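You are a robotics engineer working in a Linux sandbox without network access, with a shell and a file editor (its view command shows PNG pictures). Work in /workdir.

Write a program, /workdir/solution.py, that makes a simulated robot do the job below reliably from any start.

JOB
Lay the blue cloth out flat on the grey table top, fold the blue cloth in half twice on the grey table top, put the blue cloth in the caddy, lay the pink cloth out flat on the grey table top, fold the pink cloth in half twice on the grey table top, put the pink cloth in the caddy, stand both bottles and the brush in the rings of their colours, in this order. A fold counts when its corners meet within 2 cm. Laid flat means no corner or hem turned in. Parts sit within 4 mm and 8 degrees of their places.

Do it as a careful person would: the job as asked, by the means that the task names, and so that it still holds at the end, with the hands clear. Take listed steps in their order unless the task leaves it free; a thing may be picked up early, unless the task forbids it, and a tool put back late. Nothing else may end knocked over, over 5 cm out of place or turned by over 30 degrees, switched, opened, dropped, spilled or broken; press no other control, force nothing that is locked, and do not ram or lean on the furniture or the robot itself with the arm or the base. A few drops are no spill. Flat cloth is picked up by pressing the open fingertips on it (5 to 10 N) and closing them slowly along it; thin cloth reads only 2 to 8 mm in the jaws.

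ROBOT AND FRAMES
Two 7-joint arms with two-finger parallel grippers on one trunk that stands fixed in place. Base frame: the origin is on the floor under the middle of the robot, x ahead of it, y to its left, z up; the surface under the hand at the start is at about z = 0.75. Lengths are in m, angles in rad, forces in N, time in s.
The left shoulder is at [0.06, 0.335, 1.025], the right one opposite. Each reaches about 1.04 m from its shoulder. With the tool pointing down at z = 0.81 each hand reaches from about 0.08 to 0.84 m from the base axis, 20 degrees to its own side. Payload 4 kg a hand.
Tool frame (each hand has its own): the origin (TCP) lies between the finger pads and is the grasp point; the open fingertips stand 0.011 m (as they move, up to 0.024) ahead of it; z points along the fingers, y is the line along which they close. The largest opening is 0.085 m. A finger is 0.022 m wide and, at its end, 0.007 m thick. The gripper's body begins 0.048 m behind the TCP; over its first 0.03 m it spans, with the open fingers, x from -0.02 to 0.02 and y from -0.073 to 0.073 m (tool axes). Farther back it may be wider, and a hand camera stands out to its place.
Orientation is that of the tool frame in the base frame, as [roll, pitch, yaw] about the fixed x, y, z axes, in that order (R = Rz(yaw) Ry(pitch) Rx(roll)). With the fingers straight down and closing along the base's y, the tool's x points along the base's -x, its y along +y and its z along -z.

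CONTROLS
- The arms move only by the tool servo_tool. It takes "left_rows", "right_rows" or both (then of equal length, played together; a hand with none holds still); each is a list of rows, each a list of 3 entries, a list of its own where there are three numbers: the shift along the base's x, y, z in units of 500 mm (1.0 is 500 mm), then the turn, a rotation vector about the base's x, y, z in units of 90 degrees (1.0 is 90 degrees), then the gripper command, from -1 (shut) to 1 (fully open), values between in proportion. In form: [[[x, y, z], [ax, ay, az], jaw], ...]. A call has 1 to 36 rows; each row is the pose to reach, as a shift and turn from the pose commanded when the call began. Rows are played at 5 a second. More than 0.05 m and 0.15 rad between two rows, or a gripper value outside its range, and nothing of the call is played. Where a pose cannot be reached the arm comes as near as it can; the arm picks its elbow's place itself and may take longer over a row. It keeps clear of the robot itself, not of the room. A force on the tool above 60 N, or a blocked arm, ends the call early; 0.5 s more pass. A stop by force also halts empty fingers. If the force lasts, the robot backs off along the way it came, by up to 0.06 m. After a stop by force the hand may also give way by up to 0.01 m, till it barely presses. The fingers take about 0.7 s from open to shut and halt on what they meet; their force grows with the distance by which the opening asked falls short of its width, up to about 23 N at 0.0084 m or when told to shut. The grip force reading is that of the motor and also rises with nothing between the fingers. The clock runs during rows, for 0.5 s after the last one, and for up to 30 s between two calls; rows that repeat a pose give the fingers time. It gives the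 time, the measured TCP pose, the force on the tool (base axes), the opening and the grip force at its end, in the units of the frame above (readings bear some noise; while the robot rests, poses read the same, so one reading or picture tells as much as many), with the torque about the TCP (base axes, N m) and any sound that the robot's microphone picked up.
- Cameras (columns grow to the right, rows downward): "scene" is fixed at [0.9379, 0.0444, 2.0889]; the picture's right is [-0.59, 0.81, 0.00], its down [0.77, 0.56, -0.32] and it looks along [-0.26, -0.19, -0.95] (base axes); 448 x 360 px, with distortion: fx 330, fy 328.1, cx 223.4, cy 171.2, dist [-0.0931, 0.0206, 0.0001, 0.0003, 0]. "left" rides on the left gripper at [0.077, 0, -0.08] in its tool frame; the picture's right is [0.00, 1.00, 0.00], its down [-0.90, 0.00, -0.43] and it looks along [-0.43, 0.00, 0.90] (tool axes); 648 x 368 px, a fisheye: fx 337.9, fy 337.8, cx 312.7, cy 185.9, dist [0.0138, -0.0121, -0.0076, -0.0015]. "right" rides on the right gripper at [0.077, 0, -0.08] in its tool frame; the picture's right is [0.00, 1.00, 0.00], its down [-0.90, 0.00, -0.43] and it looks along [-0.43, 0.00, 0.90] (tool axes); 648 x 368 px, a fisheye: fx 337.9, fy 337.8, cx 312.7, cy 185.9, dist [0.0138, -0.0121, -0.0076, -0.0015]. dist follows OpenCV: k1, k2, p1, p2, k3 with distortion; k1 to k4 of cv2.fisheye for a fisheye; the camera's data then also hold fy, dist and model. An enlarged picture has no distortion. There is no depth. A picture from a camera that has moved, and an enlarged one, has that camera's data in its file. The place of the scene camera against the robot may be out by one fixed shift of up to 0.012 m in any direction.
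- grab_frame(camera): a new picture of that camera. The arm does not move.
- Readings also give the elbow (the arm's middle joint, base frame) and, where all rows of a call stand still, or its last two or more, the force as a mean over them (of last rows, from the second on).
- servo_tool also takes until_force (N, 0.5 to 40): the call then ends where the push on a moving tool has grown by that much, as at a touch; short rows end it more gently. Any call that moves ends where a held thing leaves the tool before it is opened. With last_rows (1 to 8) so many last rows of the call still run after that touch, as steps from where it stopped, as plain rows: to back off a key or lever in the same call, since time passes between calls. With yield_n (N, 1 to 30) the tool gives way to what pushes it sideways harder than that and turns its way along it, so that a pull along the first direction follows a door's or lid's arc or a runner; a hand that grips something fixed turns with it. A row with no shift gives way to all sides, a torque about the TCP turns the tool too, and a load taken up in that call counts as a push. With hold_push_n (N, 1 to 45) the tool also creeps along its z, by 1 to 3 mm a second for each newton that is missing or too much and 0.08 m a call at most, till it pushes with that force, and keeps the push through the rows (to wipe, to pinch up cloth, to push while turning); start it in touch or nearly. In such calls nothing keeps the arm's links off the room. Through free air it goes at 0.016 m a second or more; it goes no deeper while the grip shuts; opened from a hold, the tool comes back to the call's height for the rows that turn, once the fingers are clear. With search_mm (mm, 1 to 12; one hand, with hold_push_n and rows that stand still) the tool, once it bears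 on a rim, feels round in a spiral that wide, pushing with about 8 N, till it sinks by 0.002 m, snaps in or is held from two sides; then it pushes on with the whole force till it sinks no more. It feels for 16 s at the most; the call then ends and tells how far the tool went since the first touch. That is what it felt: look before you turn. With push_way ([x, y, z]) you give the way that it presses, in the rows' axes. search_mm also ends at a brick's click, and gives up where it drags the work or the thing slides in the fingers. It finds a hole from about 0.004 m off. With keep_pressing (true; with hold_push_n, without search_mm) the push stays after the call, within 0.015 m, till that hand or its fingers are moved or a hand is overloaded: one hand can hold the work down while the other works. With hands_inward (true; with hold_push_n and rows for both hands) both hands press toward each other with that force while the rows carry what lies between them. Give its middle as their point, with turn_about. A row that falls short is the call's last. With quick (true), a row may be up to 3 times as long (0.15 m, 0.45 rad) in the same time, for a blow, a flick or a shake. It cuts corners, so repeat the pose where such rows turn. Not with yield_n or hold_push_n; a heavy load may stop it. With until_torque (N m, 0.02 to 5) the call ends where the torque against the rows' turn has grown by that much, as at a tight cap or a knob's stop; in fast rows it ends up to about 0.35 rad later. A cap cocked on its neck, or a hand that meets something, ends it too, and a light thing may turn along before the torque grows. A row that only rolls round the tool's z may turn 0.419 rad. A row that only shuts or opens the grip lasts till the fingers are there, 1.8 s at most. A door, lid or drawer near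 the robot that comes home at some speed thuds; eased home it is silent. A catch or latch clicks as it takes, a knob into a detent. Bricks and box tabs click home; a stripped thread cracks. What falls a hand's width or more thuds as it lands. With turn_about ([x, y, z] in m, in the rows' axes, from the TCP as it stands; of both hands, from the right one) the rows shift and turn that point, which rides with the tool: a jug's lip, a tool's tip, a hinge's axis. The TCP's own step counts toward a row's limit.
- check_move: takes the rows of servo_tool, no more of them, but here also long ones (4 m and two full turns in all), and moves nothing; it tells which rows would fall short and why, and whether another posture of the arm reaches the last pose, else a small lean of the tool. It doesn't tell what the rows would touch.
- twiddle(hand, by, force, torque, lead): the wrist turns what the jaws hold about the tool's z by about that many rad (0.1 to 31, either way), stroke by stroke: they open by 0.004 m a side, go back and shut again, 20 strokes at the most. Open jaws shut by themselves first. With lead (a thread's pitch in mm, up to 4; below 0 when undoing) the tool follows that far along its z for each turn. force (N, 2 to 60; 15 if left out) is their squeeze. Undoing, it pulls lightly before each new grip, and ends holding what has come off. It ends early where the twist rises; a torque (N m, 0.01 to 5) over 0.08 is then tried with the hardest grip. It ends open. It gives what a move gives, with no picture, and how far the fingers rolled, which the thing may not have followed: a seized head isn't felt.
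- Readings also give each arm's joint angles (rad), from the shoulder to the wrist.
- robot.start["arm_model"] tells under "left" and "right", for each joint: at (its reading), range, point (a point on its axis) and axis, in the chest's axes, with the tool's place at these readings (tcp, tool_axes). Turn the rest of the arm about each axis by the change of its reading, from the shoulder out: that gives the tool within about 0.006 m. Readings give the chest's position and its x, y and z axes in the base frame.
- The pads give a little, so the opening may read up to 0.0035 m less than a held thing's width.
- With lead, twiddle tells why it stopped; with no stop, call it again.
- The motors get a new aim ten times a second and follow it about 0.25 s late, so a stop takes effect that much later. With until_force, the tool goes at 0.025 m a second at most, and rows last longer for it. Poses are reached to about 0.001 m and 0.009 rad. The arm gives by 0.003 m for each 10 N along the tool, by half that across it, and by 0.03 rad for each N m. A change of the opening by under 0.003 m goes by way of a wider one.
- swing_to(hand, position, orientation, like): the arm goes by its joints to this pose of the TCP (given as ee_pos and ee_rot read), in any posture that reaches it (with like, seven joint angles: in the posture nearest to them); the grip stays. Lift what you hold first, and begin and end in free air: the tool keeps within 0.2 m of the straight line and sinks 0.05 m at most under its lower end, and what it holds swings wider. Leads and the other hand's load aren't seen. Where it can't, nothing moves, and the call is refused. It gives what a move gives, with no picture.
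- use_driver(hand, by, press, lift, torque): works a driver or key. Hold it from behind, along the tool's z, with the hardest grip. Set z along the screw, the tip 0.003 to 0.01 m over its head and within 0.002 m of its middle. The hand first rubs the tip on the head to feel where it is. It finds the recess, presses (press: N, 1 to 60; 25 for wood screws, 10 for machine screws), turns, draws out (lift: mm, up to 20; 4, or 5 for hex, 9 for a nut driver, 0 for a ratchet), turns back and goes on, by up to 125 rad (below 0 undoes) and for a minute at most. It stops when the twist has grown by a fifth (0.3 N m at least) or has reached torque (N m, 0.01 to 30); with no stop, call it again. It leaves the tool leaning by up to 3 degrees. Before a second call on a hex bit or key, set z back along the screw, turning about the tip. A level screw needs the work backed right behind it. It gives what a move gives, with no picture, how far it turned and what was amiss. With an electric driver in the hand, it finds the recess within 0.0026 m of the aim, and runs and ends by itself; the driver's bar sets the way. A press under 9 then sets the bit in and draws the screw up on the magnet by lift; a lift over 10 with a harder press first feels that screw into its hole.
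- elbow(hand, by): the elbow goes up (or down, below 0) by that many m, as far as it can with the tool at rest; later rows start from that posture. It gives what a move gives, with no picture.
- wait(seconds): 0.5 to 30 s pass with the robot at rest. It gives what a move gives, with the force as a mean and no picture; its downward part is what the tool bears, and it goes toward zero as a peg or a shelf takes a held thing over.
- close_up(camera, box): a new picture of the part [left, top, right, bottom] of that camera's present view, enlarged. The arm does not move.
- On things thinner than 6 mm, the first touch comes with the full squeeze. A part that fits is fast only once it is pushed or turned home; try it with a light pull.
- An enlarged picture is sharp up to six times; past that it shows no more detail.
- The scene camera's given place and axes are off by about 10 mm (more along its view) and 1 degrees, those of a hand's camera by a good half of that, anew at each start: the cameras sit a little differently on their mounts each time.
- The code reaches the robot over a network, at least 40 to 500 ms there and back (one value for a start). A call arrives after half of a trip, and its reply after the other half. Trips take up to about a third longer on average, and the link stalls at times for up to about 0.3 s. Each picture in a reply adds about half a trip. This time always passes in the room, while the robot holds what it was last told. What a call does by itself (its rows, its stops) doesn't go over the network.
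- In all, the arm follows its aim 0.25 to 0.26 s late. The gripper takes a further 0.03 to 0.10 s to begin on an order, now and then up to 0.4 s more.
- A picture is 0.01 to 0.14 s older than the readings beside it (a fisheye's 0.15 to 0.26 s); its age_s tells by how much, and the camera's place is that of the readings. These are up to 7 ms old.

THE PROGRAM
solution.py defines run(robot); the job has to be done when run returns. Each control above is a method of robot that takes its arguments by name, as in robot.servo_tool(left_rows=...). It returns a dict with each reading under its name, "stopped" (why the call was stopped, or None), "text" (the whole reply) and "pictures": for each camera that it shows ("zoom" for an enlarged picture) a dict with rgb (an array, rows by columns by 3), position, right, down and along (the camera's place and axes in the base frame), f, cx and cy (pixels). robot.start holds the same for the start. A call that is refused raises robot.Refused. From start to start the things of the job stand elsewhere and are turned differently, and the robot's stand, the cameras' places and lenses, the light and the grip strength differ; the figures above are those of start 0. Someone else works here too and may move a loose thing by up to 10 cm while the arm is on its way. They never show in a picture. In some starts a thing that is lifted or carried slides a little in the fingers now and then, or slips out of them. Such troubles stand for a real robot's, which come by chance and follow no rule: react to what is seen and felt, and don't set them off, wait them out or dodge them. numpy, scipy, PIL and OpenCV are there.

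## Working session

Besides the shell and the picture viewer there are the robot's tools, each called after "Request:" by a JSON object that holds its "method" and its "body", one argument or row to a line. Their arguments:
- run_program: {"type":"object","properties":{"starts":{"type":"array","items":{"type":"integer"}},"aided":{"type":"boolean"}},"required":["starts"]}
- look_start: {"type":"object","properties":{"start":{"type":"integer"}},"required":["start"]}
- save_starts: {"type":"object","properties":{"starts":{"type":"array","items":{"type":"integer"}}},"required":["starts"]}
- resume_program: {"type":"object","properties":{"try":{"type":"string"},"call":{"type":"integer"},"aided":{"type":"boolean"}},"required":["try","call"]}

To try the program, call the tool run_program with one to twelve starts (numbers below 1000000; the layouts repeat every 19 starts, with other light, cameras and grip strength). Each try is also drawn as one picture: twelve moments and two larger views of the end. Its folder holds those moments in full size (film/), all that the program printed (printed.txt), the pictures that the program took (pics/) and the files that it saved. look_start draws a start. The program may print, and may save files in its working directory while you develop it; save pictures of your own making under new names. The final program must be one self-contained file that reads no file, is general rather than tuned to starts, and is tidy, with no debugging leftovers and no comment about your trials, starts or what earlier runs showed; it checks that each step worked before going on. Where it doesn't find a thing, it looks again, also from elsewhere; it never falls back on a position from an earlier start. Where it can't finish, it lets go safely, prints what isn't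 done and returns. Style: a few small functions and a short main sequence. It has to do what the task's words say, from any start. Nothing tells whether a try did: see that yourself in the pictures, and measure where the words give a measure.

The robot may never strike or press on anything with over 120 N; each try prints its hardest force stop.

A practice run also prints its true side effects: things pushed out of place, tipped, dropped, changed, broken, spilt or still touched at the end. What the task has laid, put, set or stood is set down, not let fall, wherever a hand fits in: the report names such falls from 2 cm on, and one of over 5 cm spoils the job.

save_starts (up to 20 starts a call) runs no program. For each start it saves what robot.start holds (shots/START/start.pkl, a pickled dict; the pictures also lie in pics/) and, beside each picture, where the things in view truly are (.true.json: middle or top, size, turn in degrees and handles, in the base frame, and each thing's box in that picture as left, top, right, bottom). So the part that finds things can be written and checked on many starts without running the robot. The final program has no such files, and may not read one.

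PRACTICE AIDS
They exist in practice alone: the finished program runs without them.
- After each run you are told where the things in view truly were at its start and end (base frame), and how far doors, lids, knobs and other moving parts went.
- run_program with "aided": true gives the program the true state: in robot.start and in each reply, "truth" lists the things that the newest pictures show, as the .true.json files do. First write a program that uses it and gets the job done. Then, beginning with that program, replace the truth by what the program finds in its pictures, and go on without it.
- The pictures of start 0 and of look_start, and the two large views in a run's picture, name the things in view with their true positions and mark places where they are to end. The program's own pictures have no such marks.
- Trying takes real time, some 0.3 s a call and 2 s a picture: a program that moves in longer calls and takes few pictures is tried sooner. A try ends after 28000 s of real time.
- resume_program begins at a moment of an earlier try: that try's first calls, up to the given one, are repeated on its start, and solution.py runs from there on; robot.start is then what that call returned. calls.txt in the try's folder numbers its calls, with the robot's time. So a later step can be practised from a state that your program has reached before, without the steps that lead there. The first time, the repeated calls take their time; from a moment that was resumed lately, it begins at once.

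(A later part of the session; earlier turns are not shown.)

View /workdir/pics/m.png

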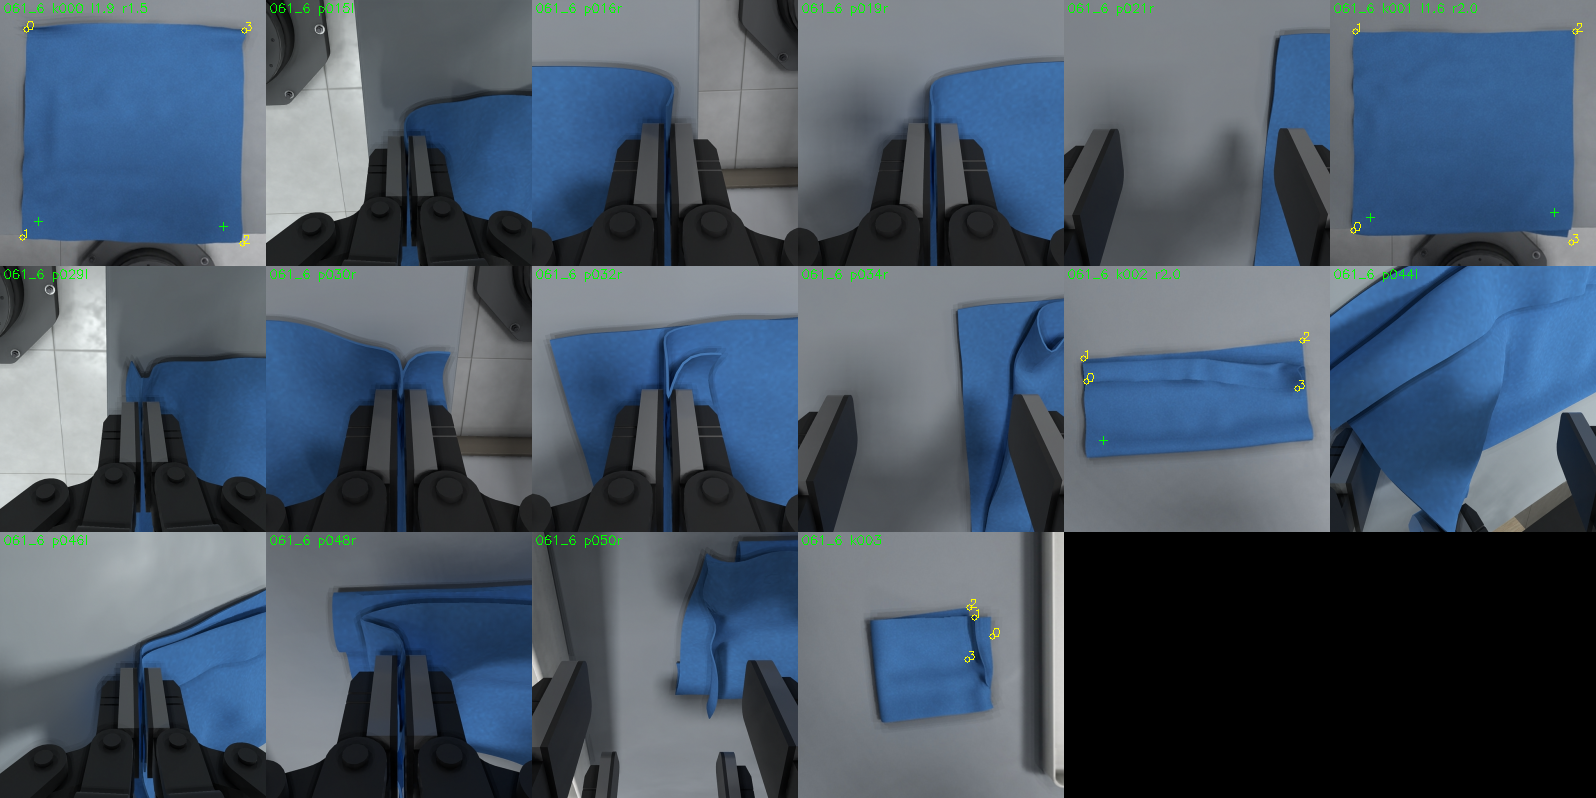

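```bash
cd /workdir; ls; ls dev dev/old; wc -l dev/*.py; cat dev/a_core.py dev/b_see.py
```

```text
dev
pics
runs
shots
solution.py
start0
dev:
a_core.py
all.py
b_see.py
brief.py
c_cloth.py
d_fold.py
debug.py
e_parts.py
f_stand.py
hem.py
last.sh
mk.sh
mont.py
old
ortho.py
p.py
parts.sh
raw.py
sheet.py
show.sh
sub.py
v.sh
x.py
x_blue.py
x_parts.py
y.py
z.py

dev/old:
a_core.py
b_see.py
base.py
c_cloth.py
c_cloth2.py
c_cloth_025.py
c_cloth_043.py
c_cloth_050.py
cal.py
d_fold.py
d_fold2.py
d_fold_025.py
d_fold_043.py
d_fold_050.py
d_mid.py
e1.py
e2.py
e3.py
e3lib.py
e4.py
e5.py
e5lib.py
e6.py
e7.py
e8.py
e9.py
e_parts1.py
x_t1.py
y2.py
  198 dev/a_core.py
   12 dev/all.py
  104 dev/b_see.py
   23 dev/brief.py
  298 dev/c_cloth.py
  150 dev/d_fold.py
   83 dev/debug.py
   89 dev/e_parts.py
  162 dev/f_stand.py
    8 dev/hem.py
   13 dev/mont.py
   27 dev/ortho.py
    1 dev/p.py
   13 dev/raw.py
   11 dev/sheet.py
   14 dev/sub.py
   16 dev/x.py
   13 dev/x_blue.py
   14 dev/x_parts.py
   15 dev/y.py
   18 dev/z.py
 1282 total
"""Flattens, folds and stows two cloths, then stands two bottles and a brush in their rings.

A pose is [x, y, z of the shut fingertips, yaw, tip toward x, tip toward y, opening], its angles in degrees.
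"""
import itertools
from collections import namedtuple

import cv2
import numpy as np
from scipy.ndimage import gaussian_filter1d, minimum_filter1d
from scipy.optimize import least_squares, minimize
from scipy.spatial.transform import Rotation

TABLE = 0.75
OPEN = 0.085
HANDS = ("left", "right")
SIDE = {"left": 1, "right": -1}
OTHER = {"left": "right", "right": "left"}
SHOULDER = {hand: np.array([0.06, 0.335 * SIDE[hand], 1.025]) for hand in HANDS}
ARM_LENGTH, FOLDED_ARM, HAND_LENGTH, FINGERTIP, FINGER = 0.715, 0.245, 0.334, 0.024, 0.007
X, Y, Z = np.eye(3)
# Side offset and yaw of a resting hand. A high yaw keeps the left elbow in, clear of the wall.
REST = {"left": (0.23, 250), "right": (-0.3, -150)}
BRISK = dict(speed=0.35, spin=16, quick=True)


class Unfinished(Exception):
    """A step of the job could not be done."""


# ---------------------------------------------------------------- geometry

def norm(v):
    return np.linalg.norm(v, axis=-1)


def unit(v):
    return np.asarray(v, float) / (norm(v)[..., None] + 1e-12)


def across(v):
    return np.array([-v[1], v[0]])


def heading(degrees):
    return np.array([np.cos(np.radians(degrees)), np.sin(np.radians(degrees))])


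def bearing(v):
    return np.degrees(np.arctan2(v[1], v[0]))


def nearest(angle, to, period=360):
    return to + (angle - to + period / 2) % period - period / 2


def at(xy, height):
    return np.array([xy[0], xy[1], TABLE + height])


def attitude(yaw, tip_x=0.0, tip_y=0.0):
    """Fingers down, then tipped; at yaw 0 they close along y and the camera is on the robot's side."""
    return (Rotation.from_rotvec([tip_y, -tip_x, 0], degrees=True)
            * Rotation.from_euler("ZY", [yaw, 180], degrees=True))


def make_pose(xy, height, yaw, tip=(0, 0), opening=0.0):
    return np.array([*at(xy, height), yaw, *tip, opening])


def changed(pose, shift=(0, 0), rise=0.0, tip=(0, 0), opening=None):
    return pose + [*shift, rise, 0, *tip, 0 if opening is None else opening - pose[6]]


def outward(hand, xy):
    return unit(np.asarray(xy[:2]) - SHOULDER[hand][:2])


def behind(pose, distance):
    return pose[:3] - distance * attitude(*pose[3:6]).apply(Z)


def stretch(hand, pose):
    return norm(behind(pose, HAND_LENGTH) - SHOULDER[hand])


def in_reach(hand, pose):
    return stretch(hand, pose) < ARM_LENGTH


def reaching(hand, pose):
    """The pose with the fingers tipped away from the shoulder as far as it takes to reach it."""
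    poses = [changed(pose, tip=tip * outward(hand, pose)) for tip in range(0, 70, 3)]
    return next((pose for pose in poses if in_reach(hand, pose)), poses[-1])


def wrist_allows(hand, xy, yaw):
    return -2 < (yaw - bearing(outward(hand, xy))) * SIDE[hand] < 325


# ---------------------------------------------------------------- the robot

class Rig:
    """The robot, with the commanded pose of each hand and the measured error of each camera mount."""

    def __init__(self, robot):
        self.robot, self.reply = robot, robot.start
        self.pose, self.mount = {}, {}
        self.between = self.reply["left_ee_pos"][1] - REST["left"][0]
        for hand in HANDS:
            yaw = SIDE[hand] * (160 - np.degrees(self.reply[hand + "_joint angles"][6]))
            self.read_pose(hand, yaw, min(OPEN, self.width(hand)))

    def width(self, hand):
        return self.reply[hand + "_width"]

    def measured(self, hand):
        turn = Rotation.from_euler("xyz", self.reply[hand + "_ee_rot"])
        return self.reply[hand + "_ee_pos"] + FINGERTIP * turn.apply(Z), turn

    def read_pose(self, hand, near_yaw, opening):
        place, turn = self.measured(hand)
        fingers = turn.apply(Z)
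        tip = unit(fingers[:2]) * np.degrees(np.arccos(np.clip(-fingers[2], -1, 1)))
        yaw = bearing((attitude(0) * attitude(0, *tip).inv() * turn).apply(-X))
        self.pose[hand] = np.array([*place, nearest(yaw, near_yaw), *tip, opening])

    def miss(self, hand, pose):
        """How far the hand is from a pose, a turn counted over a lever of 0.13 m."""
        place, turn = self.measured(hand)
        return max(norm(place - pose[:3]), 0.13 * (turn * attitude(*pose[3:6]).inv()).magnitude())

    def rows(self, paths):
        def row(start, pose):
            turn = (attitude(*pose[3:6]) * attitude(*start[3:6]).inv()).as_rotvec()
            shift, jaw = behind(pose, FINGERTIP) - behind(start, FINGERTIP), np.clip(2 * pose[6] / OPEN - 1, -1, 1)
            return [(shift / 0.5).tolist(), (turn / (np.pi / 2)).tolist(), float(jaw)]
        return {hand + "_rows": [row(self.pose[hand], pose) for pose in path] for hand, path in paths.items()}

    def sampled(self, paths, speed, spin):
        paths = {hand: np.vstack([self.pose[hand], *path]) for hand, path in paths.items()}
        legs = np.array([np.diff(path, axis=0) for path in paths.values()])
        counts = np.maximum(norm(legs[..., :3]) * 5 / speed, norm(legs[..., 3:6]) / spin).max(axis=0)
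        knots = np.r_[0, np.cumsum(np.maximum(1, np.ceil(counts)))]
        return {hand: np.array([np.interp(np.arange(1, knots[-1] + 1), knots, c) for c in path.T]).T
                for hand, path in paths.items()}

    def move(self, paths, speed=0.22, spin=7, **options):
        """Takes one hand or both through their lists of poses; tells whether they arrived."""
        paths = self.sampled(paths, speed, spin)
        for first in range(0, max(map(len, paths.values())), 36):
            part = {hand: path[first:first + 36] for hand, path in paths.items()}
            self.reply = self.robot.servo_tool(**self.rows(part), **options)
            for hand, path in part.items():
                self.pose[hand] = path[-1]
                settled = speed <= 0.1 or f"{hand} hand" in self.reply["text"]
                if self.reply["stopped"] or self.miss(hand, path[-1]) > (0.0018 if settled else 0.008):
                    self.read_pose(hand, path[-1, 3], path[-1, 6])
            if self.reply["stopped"]:
                return False
        return all(self.miss(hand, path[-1]) < 0.012 for hand, path in paths.items())

    def wait(self, seconds):
        self.reply = self.robot.wait(seconds=seconds)

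    def picture(self, camera, box=None):
        reply = self.robot.close_up(camera=camera, box=box) if box else self.robot.grab_frame(camera=camera)
        return remounted(reply["pictures"]["zoom" if box else camera], self.mount.get(camera, np.zeros(6)))


def rest_pose(rig, hand):
    return make_pose((0.52, rig.between + REST[hand][0]), 0.26, REST[hand][1], opening=OPEN)


def travel(rig, goals, height=0.12):
    """Takes hands up, over and down to their goals, and a hand with none to rest; tells whether they arrived."""
    resting = [h for h in HANDS if h not in goals and rig.miss(h, rest_pose(rig, h)) > 0.02]
    ends = {h: goals.get(h, rest_pose(rig, h)) for h in HANDS}

    def above(hand, poses):
        pose, gap = poses[hand], (poses[hand] - poses[OTHER[hand]])[:2]
        return reaching(hand, changed(pose, unit(gap) * max(0, 0.2 - norm(gap)) / 2, max(0, TABLE + height - pose[2])))
    paths = {h: [above(h, rig.pose), above(h, ends), ends[h]] for h in [*goals, *resting]}
    if paths:
        rig.move(paths, **BRISK)
    for hand in resting:
        straighten(rig, hand)
    return all(rig.miss(hand, goal) < 0.012 for hand, goal in goals.items())


def straighten(rig, hand):
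    """Swings a resting arm back to a plain posture if its elbow has wandered."""
    pose, joints = rest_pose(rig, hand), rig.reply[hand + "_joint angles"]
    if rig.miss(hand, pose) > 0.02 or joints[1] < 0.1 or not -0.6 < joints[2] < 1.4:
        rig.reply = rig.robot.swing_to(hand=hand, position=behind(pose, FINGERTIP).tolist(),
                                       orientation=attitude(*pose[3:6]).as_euler("xyz").tolist(),
                                       like=[0.3, 0.4, 0.1, 1.4, 0, 1.35, float(np.radians(160 - abs(pose[3])))])
        rig.read_pose(hand, pose[3], rig.pose[hand][6])


# ---------------------------------------------------------------- cameras

CAMERA_ON_TOOL = np.array([0.077, 0.0, -0.08 - FINGERTIP])
WIDE, NARROW = [130, 30, 496, 230], [170, 20, 456, 240]
LEFT_VIEW = dict(yaw=180, slant=(-5, 14), distance=0.36)
# Hue, its tolerance and the least saturation, in OpenCV's units.
COLOURS = {"blue": (106, 9, 95), "pink": (169, 9, 50),
           "teal": (87, 8, 75), "red": (1, 5, 85), "yellow": (23, 7, 100)}


def axes(pic):
    return np.array([pic["right"], pic["down"], pic["along"]])


def remounted(pic, error):
    """The picture with its camera shifted and turned by the error of the mount."""
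    right, down, along = Rotation.from_rotvec(error[3:]).as_matrix().T @ axes(pic)
    return dict(pic, position=pic["position"] + error[:3] @ axes(pic), right=right, down=down, along=along)


def lens(pic):
    matrix = np.array([[pic["f"], 0, pic["cx"]], [0, pic.get("fy", pic["f"]), pic["cy"]], [0, 0, 1]])
    return cv2.fisheye if pic.get("model") == "fisheye" else cv2, matrix, np.array(pic.get("dist", [0.0] * 4))


def rays(pic, pixels):
    model, matrix, dist = lens(pic)
    flat = model.undistortPoints(np.asarray(pixels, float).reshape(-1, 1, 2), matrix, dist).reshape(-1, 2)
    return unit(flat @ axes(pic)[:2] + pic["along"])


def on_plane(pic, pixels, height):
    way = rays(pic, pixels)
    return (pic["position"] + way * (TABLE + height - pic["position"][2]) / np.minimum(way[:, 2:], -0.01))[:, :2]


def pixels_of(pic, points):
    """Where points are in a picture that has no distortion."""
    seen = (points - pic["position"]) @ axes(pic).T
    return pic["f"] * seen[..., :2] / np.maximum(seen[..., 2:], 0.01) + [pic["cx"], pic["cy"]]


def colour_mask(pic, colour):
    """Pixels of that colour, after the cast that the grey things show is taken out."""
    rgb = cv2.GaussianBlur(pic["rgb"], (0, 0), 0.8)
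    grey = cv2.inRange(cv2.cvtColor(rgb, cv2.COLOR_RGB2HSV), (0, 0, 50), (180, 80, 245))
    cast = np.array(cv2.mean(rgb, grey)[:3]) + 1
    hsv = cv2.cvtColor((rgb * (cast.min() / cast)).astype(np.uint8), cv2.COLOR_RGB2HSV).astype(int)
    hue, tolerance, saturation = COLOURS[colour]
    near = np.abs((hsv[..., 0] - hue + 90) % 180 - 90) <= tolerance
    return (near & (hsv[..., 1] >= saturation) & (hsv[..., 2] >= 18)).astype(np.uint8)


def view(rig, hand, xy, distance=0.42, yaw=90, slant=(0, 0), box=WIDE):
    """A hand camera's picture of a place on the table, from as nearly above as the arm reaches."""
    def pose(extra):
        tip = slant + extra * outward(hand, xy) - 15 * heading(yaw * SIDE[hand])
        gaze = attitude(yaw * SIDE[hand], *tip).apply(CAMERA_ON_TOOL + distance * np.array([-0.259, 0, 0.966]))
        return np.array([*(at(xy, 0) - gaze), yaw * SIDE[hand], *tip, OPEN])
    poses = [pose(extra) for extra in range(0, 46, 3)]
    goal = next((p for p in poses if in_reach(hand, p)), poses[-1])
    travel(rig, {hand: goal})
    rig.wait(0.5)
    return rig.picture(hand, box)


def outlooks(rig, xy):
    """The hands' pictures of the table round xy, from one place after another."""
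    for shift in ((0, 0), (0, -0.15), (-0.15, 0), (0.15, 0), (0, 0.3), (0, 0.6)):
        spot = np.add(xy, shift)
        yield view(rig, "left", spot, **LEFT_VIEW) if spot[1] > rig.between + 0.1 else view(rig, "right", spot)


def features(pic):
    grey = cv2.createCLAHE(4.0, (8, 8)).apply(cv2.cvtColor(pic["rgb"], cv2.COLOR_RGB2GRAY))
    points, codes = cv2.SIFT_create(4000, contrastThreshold=0.01).detectAndCompute(grey, None)
    return np.array([point.pt for point in points]), codes


def matches(first, second):
    pairs = [a for a, b in cv2.BFMatcher().knnMatch(first[1], second[1], 2) if a.distance < 0.75 * b.distance]
    return first[0][[m.queryIdx for m in pairs]], second[0][[m.trainIdx for m in pairs]]


def calibrate(rig, hand, xy):
    """Finds the mount error with which four views of the cloth's weave at xy agree."""
    yaws = (30, 80, 130, 200) if hand == "right" else (290, 255, 215, 175)
    views = zip((0.3, 0.24, 0.36, 0.27), yaws, ((20, 0), (0, -10 * SIDE[hand]), (0, 0), (-8, 0)))
    pics = [view(rig, hand, xy, *style, NARROW) for style in views]
    found = [features(pic) for pic in pics]
    pairs = [(i, j, *matches(found[i], found[j])) for i, j in itertools.combinations(range(len(pics)), 2)]

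    def gaps(error):
        true = [remounted(pic, error) for pic in pics]
        return np.concatenate([0.05 * error] + [
            unit(np.cross(rays(true[i], a), rays(true[j], b))) @ (true[i]["position"] - true[j]["position"])
            for i, j, a, b in pairs if len(a)])
    error = np.zeros(6)
    for scale in (0.003, 0.0005):
        error = least_squares(gaps, error, loss="cauchy", f_scale=scale).x
    if np.sum(np.abs(gaps(error)) < 0.0005) > 100 and norm(error[:3]) < 0.02 and norm(error[3:]) < 0.035:
        rig.mount[hand] = error
```

```bash
cd /workdir; cat dev/c_cloth.py
```

```text
# ---------------------------------------------------------------- seeing cloth

CLOTH = 0.26  # side of a cloth
STEP = 0.002  # spacing of the points of an outline


def area(outline):
    return cv2.contourArea(outline.astype(np.float32))


def middle(outline):
    return (outline.min(axis=0) + outline.max(axis=0)) / 2


def depth_in(outline, xy):
    return cv2.pointPolygonTest(outline.astype(np.float32), (float(xy[0]), float(xy[1])), True)


def cloth_outline(pic, colour, height=0.003):
    """The cloth's outline on the table, anticlockwise, and whether all of it is in the picture."""
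    mask = cv2.morphologyEx(colour_mask(pic, colour), cv2.MORPH_CLOSE, np.ones((3, 3)))
    blobs = cv2.findContours(mask, cv2.RETR_EXTERNAL, cv2.CHAIN_APPROX_NONE)[0]
    if not blobs:
        return None, False
    pixels = max(blobs, key=cv2.contourArea)[:, 0]
    points = on_plane(pic, gaussian_filter1d(pixels.astype(float), 1.0, axis=0, mode="wrap"), height)
    if area(points) < 0.003:
        return None, False
    run = np.r_[0, np.cumsum(norm(np.diff(points, axis=0)))]
    outline = np.array([np.interp(np.arange(0, run[-1], STEP), run, c) for c in points.T]).T
    return outline, pixels.min() > 0 and (pixels < np.array(mask.shape[::-1]) - 1).all()


def locate_cloth(rig, colour):
    """Roughly where the cloth lies, by the scene camera or else by looking about with the hands."""
    travel(rig, {})
    outline, _ = cloth_outline(rig.picture("scene"), colour, 0.015)
    for hand, xy in (("left", (0.55, 0.25)), ("right", (0.55, 0.0)), ("right", (0.55, -0.3))):
        if outline is None:
            view(rig, hand, xy)
            outline, _ = cloth_outline(rig.picture(hand), colour, 0.015)
    if outline is None:
        raise Unfinished(f"the {colour} cloth is not to be seen")
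    return middle(outline)


def see_cloth(rig, colour, xy, hand="right"):
    """The outline of the cloth, which is expected near xy."""
    for _ in range(4):
        style = dict(yaw=180, slant=(-5, 14), distance=0.36) if hand == "left" else {}
        outline, whole = cloth_outline(view(rig, hand, xy, **style), colour)
        if whole and norm(middle(outline) - xy) < 0.08:
            return outline
        xy = locate_cloth(rig, colour) if outline is None else middle(outline)
    raise Unfinished(f"there is no clear view of the {colour} cloth")


def tips(outline):
    """The outline's points: their index, and how much each looks like a corner of the cloth (0 to 1)."""
    def angles(reach):
        back, ahead = (np.roll(outline, k, axis=0) - outline for k in (reach, -reach))
        return (bearing(back.T) - bearing(ahead.T)) % 360
    fine, plain, broad = angles(4), angles(9), angles(22)
    found = np.flatnonzero((plain == minimum_filter1d(plain, 17, mode="wrap")) & (plain < 145))
    unlike = (np.maximum(0, fine - 105) / 35) ** 2 + ((plain - 88) / 40) ** 2 + ((broad - 88) / 35) ** 2
    return [(i, 1 / (1 + unlike[i])) for i in found]


def fit_box(outline):
    """Corners of the four straight sides that fit the outline: near right, far right, far left, near left."""
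    centre, size, angle = cv2.minAreaRect(outline.astype(np.float32))
    ways = [heading(nearest(angle, 0, 90) + turn) for turn in (180, 270, 0, 90)]
    lines = []
    for way in ways:
        out, along = (outline - centre) @ way, (outline - centre) @ across(way)
        side = (out > 0) & (np.abs(along) < 0.8 * np.abs(along).max())
        if side.sum() < 2:
            side = out > 0
        dx, dy, x, y = cv2.fitLine(outline[side].astype(np.float32) * 1000, cv2.DIST_L1, 0, 0.01, 0.001).ravel()
        lines.append(np.cross([x / 1000, y / 1000, 1], [dx, dy, 0]))
    meets = np.cross(lines, np.roll(lines, -1, axis=0))
    return meets[:, :2] / (meets[:, 2:] + 1e-12)


def box_faults(outline, box):
    """The length of each side, the gap at each corner, and the outline's largest stray from the box."""
    sides = norm(box - np.roll(box, -1, axis=0))
    gaps = np.array([norm(outline - corner).min() for corner in box])
    return sides, gaps, max(abs(depth_in(box, point)) for point in outline)


# ---------------------------------------------------------------- handling cloth

FLAP = 0.021  # an edge swept in over this width stands up between the fingers without doubling over
PINCH = 0.05  # opening with which a pinch begins
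SHUTTING = np.array([1, 1, *np.linspace(1, 0, 8), 0])


def holders(rig):
    """The hands that are shut on cloth."""
    return [hand for hand in HANDS if rig.pose[hand][6] == 0 and rig.width(hand) > 0.0008]


def leaning(xy, yaw, back, lean, opening=0.0):
    """Fingertips on the table at xy, the wrist leaning toward `back`."""
    return make_pose(xy, 0.011 * abs(np.sin(np.radians(lean))), yaw, -lean * back, opening)


def grip_pose(hand, xy, yaw, back, leans):
    """A pinch at xy with the first of the leans that the arm reaches."""
    poses = [leaning(xy, yaw, back, lean, PINCH) for lean in leans]
    return next((pose for pose in poses if in_reach(hand, pose)), None)


def pair_poses(left, right):
    """Pinches for both hands that close across the line between them, or None if the hands cannot."""
    gap, poses = norm(left - right), {}
    for hand, xy, back in (("left", left, unit(left - right)), ("right", right, unit(right - left))):
        yaw, least = nearest(bearing(-back), 270 * SIDE[hand]), np.interp(gap, (0.09, 0.16), (12, 4))
        if not wrist_allows(hand, xy, yaw):
            yaw, least = yaw - 180 * SIDE[hand], np.interp(gap, (0.12, 0.21), (32, 6))
        poses[hand] = grip_pose(hand, xy, yaw, back, [*np.arange(least, 32, 4), *([0, -6, -12] if gap > 0.19 else [])])
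        if poses[hand] is None:
            return None
    return poses


def pinch_spot(outline, tip, way):
    """Where to pinch near a tip, closing across `way`, so that the inner finger stands on cloth."""
    offsets = np.arange(-0.07, 0.071, STEP)
    for inset in (0.018, 0.024, 0.03, 0.036, 0.042):
        on = [s for s in offsets if depth_in(outline, tip + inset * way + s * across(way)) > 0]
        if len(on) * STEP > 0.038:
            break
    if not on:
        return tip + 0.02 * unit(middle(outline) - tip)
    offset = on[0] + 0.009 if abs(on[0]) < abs(on[-1]) else on[-1] - 0.009
    return tip + inset * way + offset * across(way)


def drawn_back(opening):
    """How far open fingertips stand behind shut ones."""
    return 0.013 * (max(0, opening - 0.015) / 0.07) ** 2


def gather(rig, paths):
    """Presses the open fingertips down and shuts them along these poses; gives the hands that then hold cloth."""
    paths = {h: [changed(pose, rise=0.002 - drawn_back(pose[6])) for pose in path] for h, path in paths.items()}
    rig.move({h: path[:1] for h, path in paths.items()}, speed=0.05)
    rig.move({h: [changed(pose, rise=rig.pose[h][2] - path[0][2]) for pose in path] for h, path in paths.items()},
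             hold_push_n=9)
    rig.move({h: [changed(rig.pose[h], rise=0.02)] for h in paths}, speed=0.1)
    return holders(rig)


def approach(rig, poses):
    return travel(rig, {h: changed(pose, rise=0.03) for h, pose in poses.items()})


def pinch(rig, poses):
    if not approach(rig, poses):
        return []
    return gather(rig, {h: [changed(pose, opening=opening) for opening in PINCH * SHUTTING] for h, pose in poses.items()})


def withdraw(rig, hand):
    """Takes an empty hand away from the other one, which stays."""
    away = unit((rig.pose[hand] - rig.pose[OTHER[hand]])[:2])
    rig.move({hand: [reaching(hand, changed(rig.pose[hand], 0.06 * away, 0.06, opening=PINCH)),
                     changed(rest_pose(rig, hand), (0, 0.08 * SIDE[hand]))]}, **BRISK)


def let_go(rig, hands, way, opening=0.035, stroke=0.045, sink=0.0):
    """Opens away from the cloth and strokes the held hem out along `way` with the inner finger."""
    stations = ((0, 0), (0, 0), (stroke, -sink), (stroke, -sink), (stroke, 0.03))
    rig.move({h: [changed(rig.pose[h], (opening / 2 + shift) * way, rise, opening=opening) for shift, rise in stations]
              for h in hands}, speed=0.07)


def trail(rig, hand, start, end):
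    """Lets the cloth hang from one hand, then draws it out on the table from start to end."""
    way, yaw = unit(end - start), nearest(bearing(end - start) + 90, 205 * SIDE[hand], 180)
    up = changed(rig.pose[hand], 0.25 * (start - rig.pose[hand][:2]), 0.22)
    top = make_pose(start, 0.37, yaw, 25 * outward(hand, start))
    if rig.move({hand: [reaching(hand, up), reaching(hand, top)]}, spin=12, quick=True):
        rig.move({hand: [reaching(hand, make_pose(end - 0.03 * way, 0.036, yaw)),
                         reaching(hand, make_pose(end, 0.009, yaw))]}, speed=0.18)
    let_go(rig, [hand], way)


def spread(rig, place, front):
    """Lifts the cloth with both hands, pulls it taut and draws it onto the table over the front edge."""
    yaws = {hand: nearest(90, rig.pose[hand][3] - bearing(rig.pose["left"] - rig.pose["right"]) + 90, 180)
            for hand in HANDS}
    top, far = (place[0] - 0.06, CLOTH + 0.03, 0), place[0] + CLOTH / 2

    def pose(hand, gap, lean, x, height, tip):
        y = place[1] + max(0, gap - 0.22) / 2 + SIDE[hand] * gap / 2
        return make_pose((x, y), height, yaws[hand], (tip, -lean * SIDE[hand]))

    def path(hand, gap, stations):
        leans = range(20 if abs(yaws[hand]) < 180 and gap < 0.21 else 8, 26, 2)
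        lean = next((lean for lean in leans if in_reach(hand, pose(hand, gap, lean, far + 0.04, 0.04, 0))), 26)
        return [reaching(hand, pose(hand, gap, lean, *station)) for station in stations]

    def move(gap, *stations, **options):
        return rig.move({hand: path(hand, gap, stations) for hand in HANDS}, **options)

    def apart():
        return norm(rig.pose["left"][:2] - rig.pose["right"][:2])
    if move(apart(), (top[0], 0.22, 0), top):
        if apart() < 0.16:
            rig.wait(0.5)
        move(1.36 * CLOTH, top, speed=0.025, until_force=3)
    if len(holders(rig)) == 2:
        move(apart() - 0.006, (front - 0.05, 0.27, -15), (front - 0.05, 0.18, -20),
             (far - 0.07, 0.026, 0), (far - 0.025, 0.006, 0), speed=0.15)
    if len(holders(rig)) == 2:
        let_go(rig, HANDS, X[:2])


def best_single(outline, hand, dice):
    """A pinch for one hand at the likeliest corner within its reach."""
    centre, choices = middle(outline), []
    for i, likeness in tips(outline):
        way = unit(outline[norm(outline - outline[i]) < 0.03].mean(axis=0) - outline[i])
        choices.append((likeness + 3 * norm(outline[i] - centre) + dice(), outline[i] + 0.02 * way, across(way)))
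    choices.sort(key=lambda choice: -choice[0])
    for _, xy, back in choices + [(0, centre, -outward(hand, centre))]:
        back = -back if back @ outward(hand, xy) > 0 else back
        pose = grip_pose(hand, xy, nearest(bearing(back), 205 * SIDE[hand], 180), back, range(0, 25, 4))
        if pose is not None:
            return {hand: pose}
    return None


def best_pair(outline, last, dice):
    """Pinches at the two tips likeliest to be neighbouring corners, other than those held last."""
    choices = []
    for (i, first), (j, second) in itertools.combinations(tips(outline), 2):
        gap = norm(outline[i] - outline[j])
        if gap > 0.14:
            straight = gap / (STEP * min(j - i, len(outline) - j + i))
            again = sum(norm(last - outline[k]).min() < 0.06 for k in (i, j)) if len(last) == 2 else 0
            handy = abs(outline[i, 1] - outline[j, 1]) / gap
            score = (first + second + 2 * straight + 1 / (1 + ((gap - 0.25) / 0.05) ** 2)
                     + 0.25 * handy - 0.2 * again ** 2 + dice())
            choices.append((score, *sorted((outline[i], outline[j]), key=lambda p: -p[1])))
    for _, left, right in sorted(choices, key=lambda choice: -choice[0]):
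        way = unit(left - right)
        poses = pair_poses(pinch_spot(outline, left, -way), pinch_spot(outline, right, way))
        if poses:
            return poses
    return None


def fetch(rig, colour, start, end):
    """Takes the cloth from where it lies with the left hand and draws it out from start to end."""
    random = np.random.default_rng(0)
    xy = locate_cloth(rig, colour)
    for attempt in range(6):
        outline = see_cloth(rig, colour, xy, "left")
        xy, poses = middle(outline), best_single(outline, "left", lambda: random.normal(0, 0.2 * attempt))
        if poses and pinch(rig, poses):
            return trail(rig, "left", start, end)
    raise Unfinished(f"the {colour} cloth could not be picked up")


def is_flat(outline):
    sides, gaps, stray = box_faults(outline, fit_box(outline))
    return np.abs(sides - CLOTH).max() < 0.014 and gaps.max() < 0.0095 and stray < 0.011


def flatten(rig, colour, place, front):
    """Spreads the cloth again and again, by ever better corners, till it lies flat; gives its outline."""
    random, last = np.random.default_rng(int(rig.reply["time"])), []
    for attempt in range(ROUNDS):
        outline = see_cloth(rig, colour, place)
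        if is_flat(outline):
            return outline

        def dice():
            return random.normal(0, min(0.3, 0.04 * attempt))
        poses = best_pair(outline, last, dice) or best_single(outline, "left", dice) or best_single(outline, "right", dice)
        if not poses:
            break
        held = pinch(rig, poses)
        last = []
        if len(held) == 2:
            spread(rig, place, front)
            held = holders(rig)
            last = [] if held else np.array([rig.pose[h][:2] - [0.035, 0] for h in HANDS])
        if held:
            withdraw(rig, OTHER[held[0]])
            trail(rig, held[0], place + [0, 0.03 - 0.14 * SIDE[held[0]]], place + [0, 0.03 + 0.12 * SIDE[held[0]]])
    raise Unfinished(f"the {colour} cloth does not lie flat")
```

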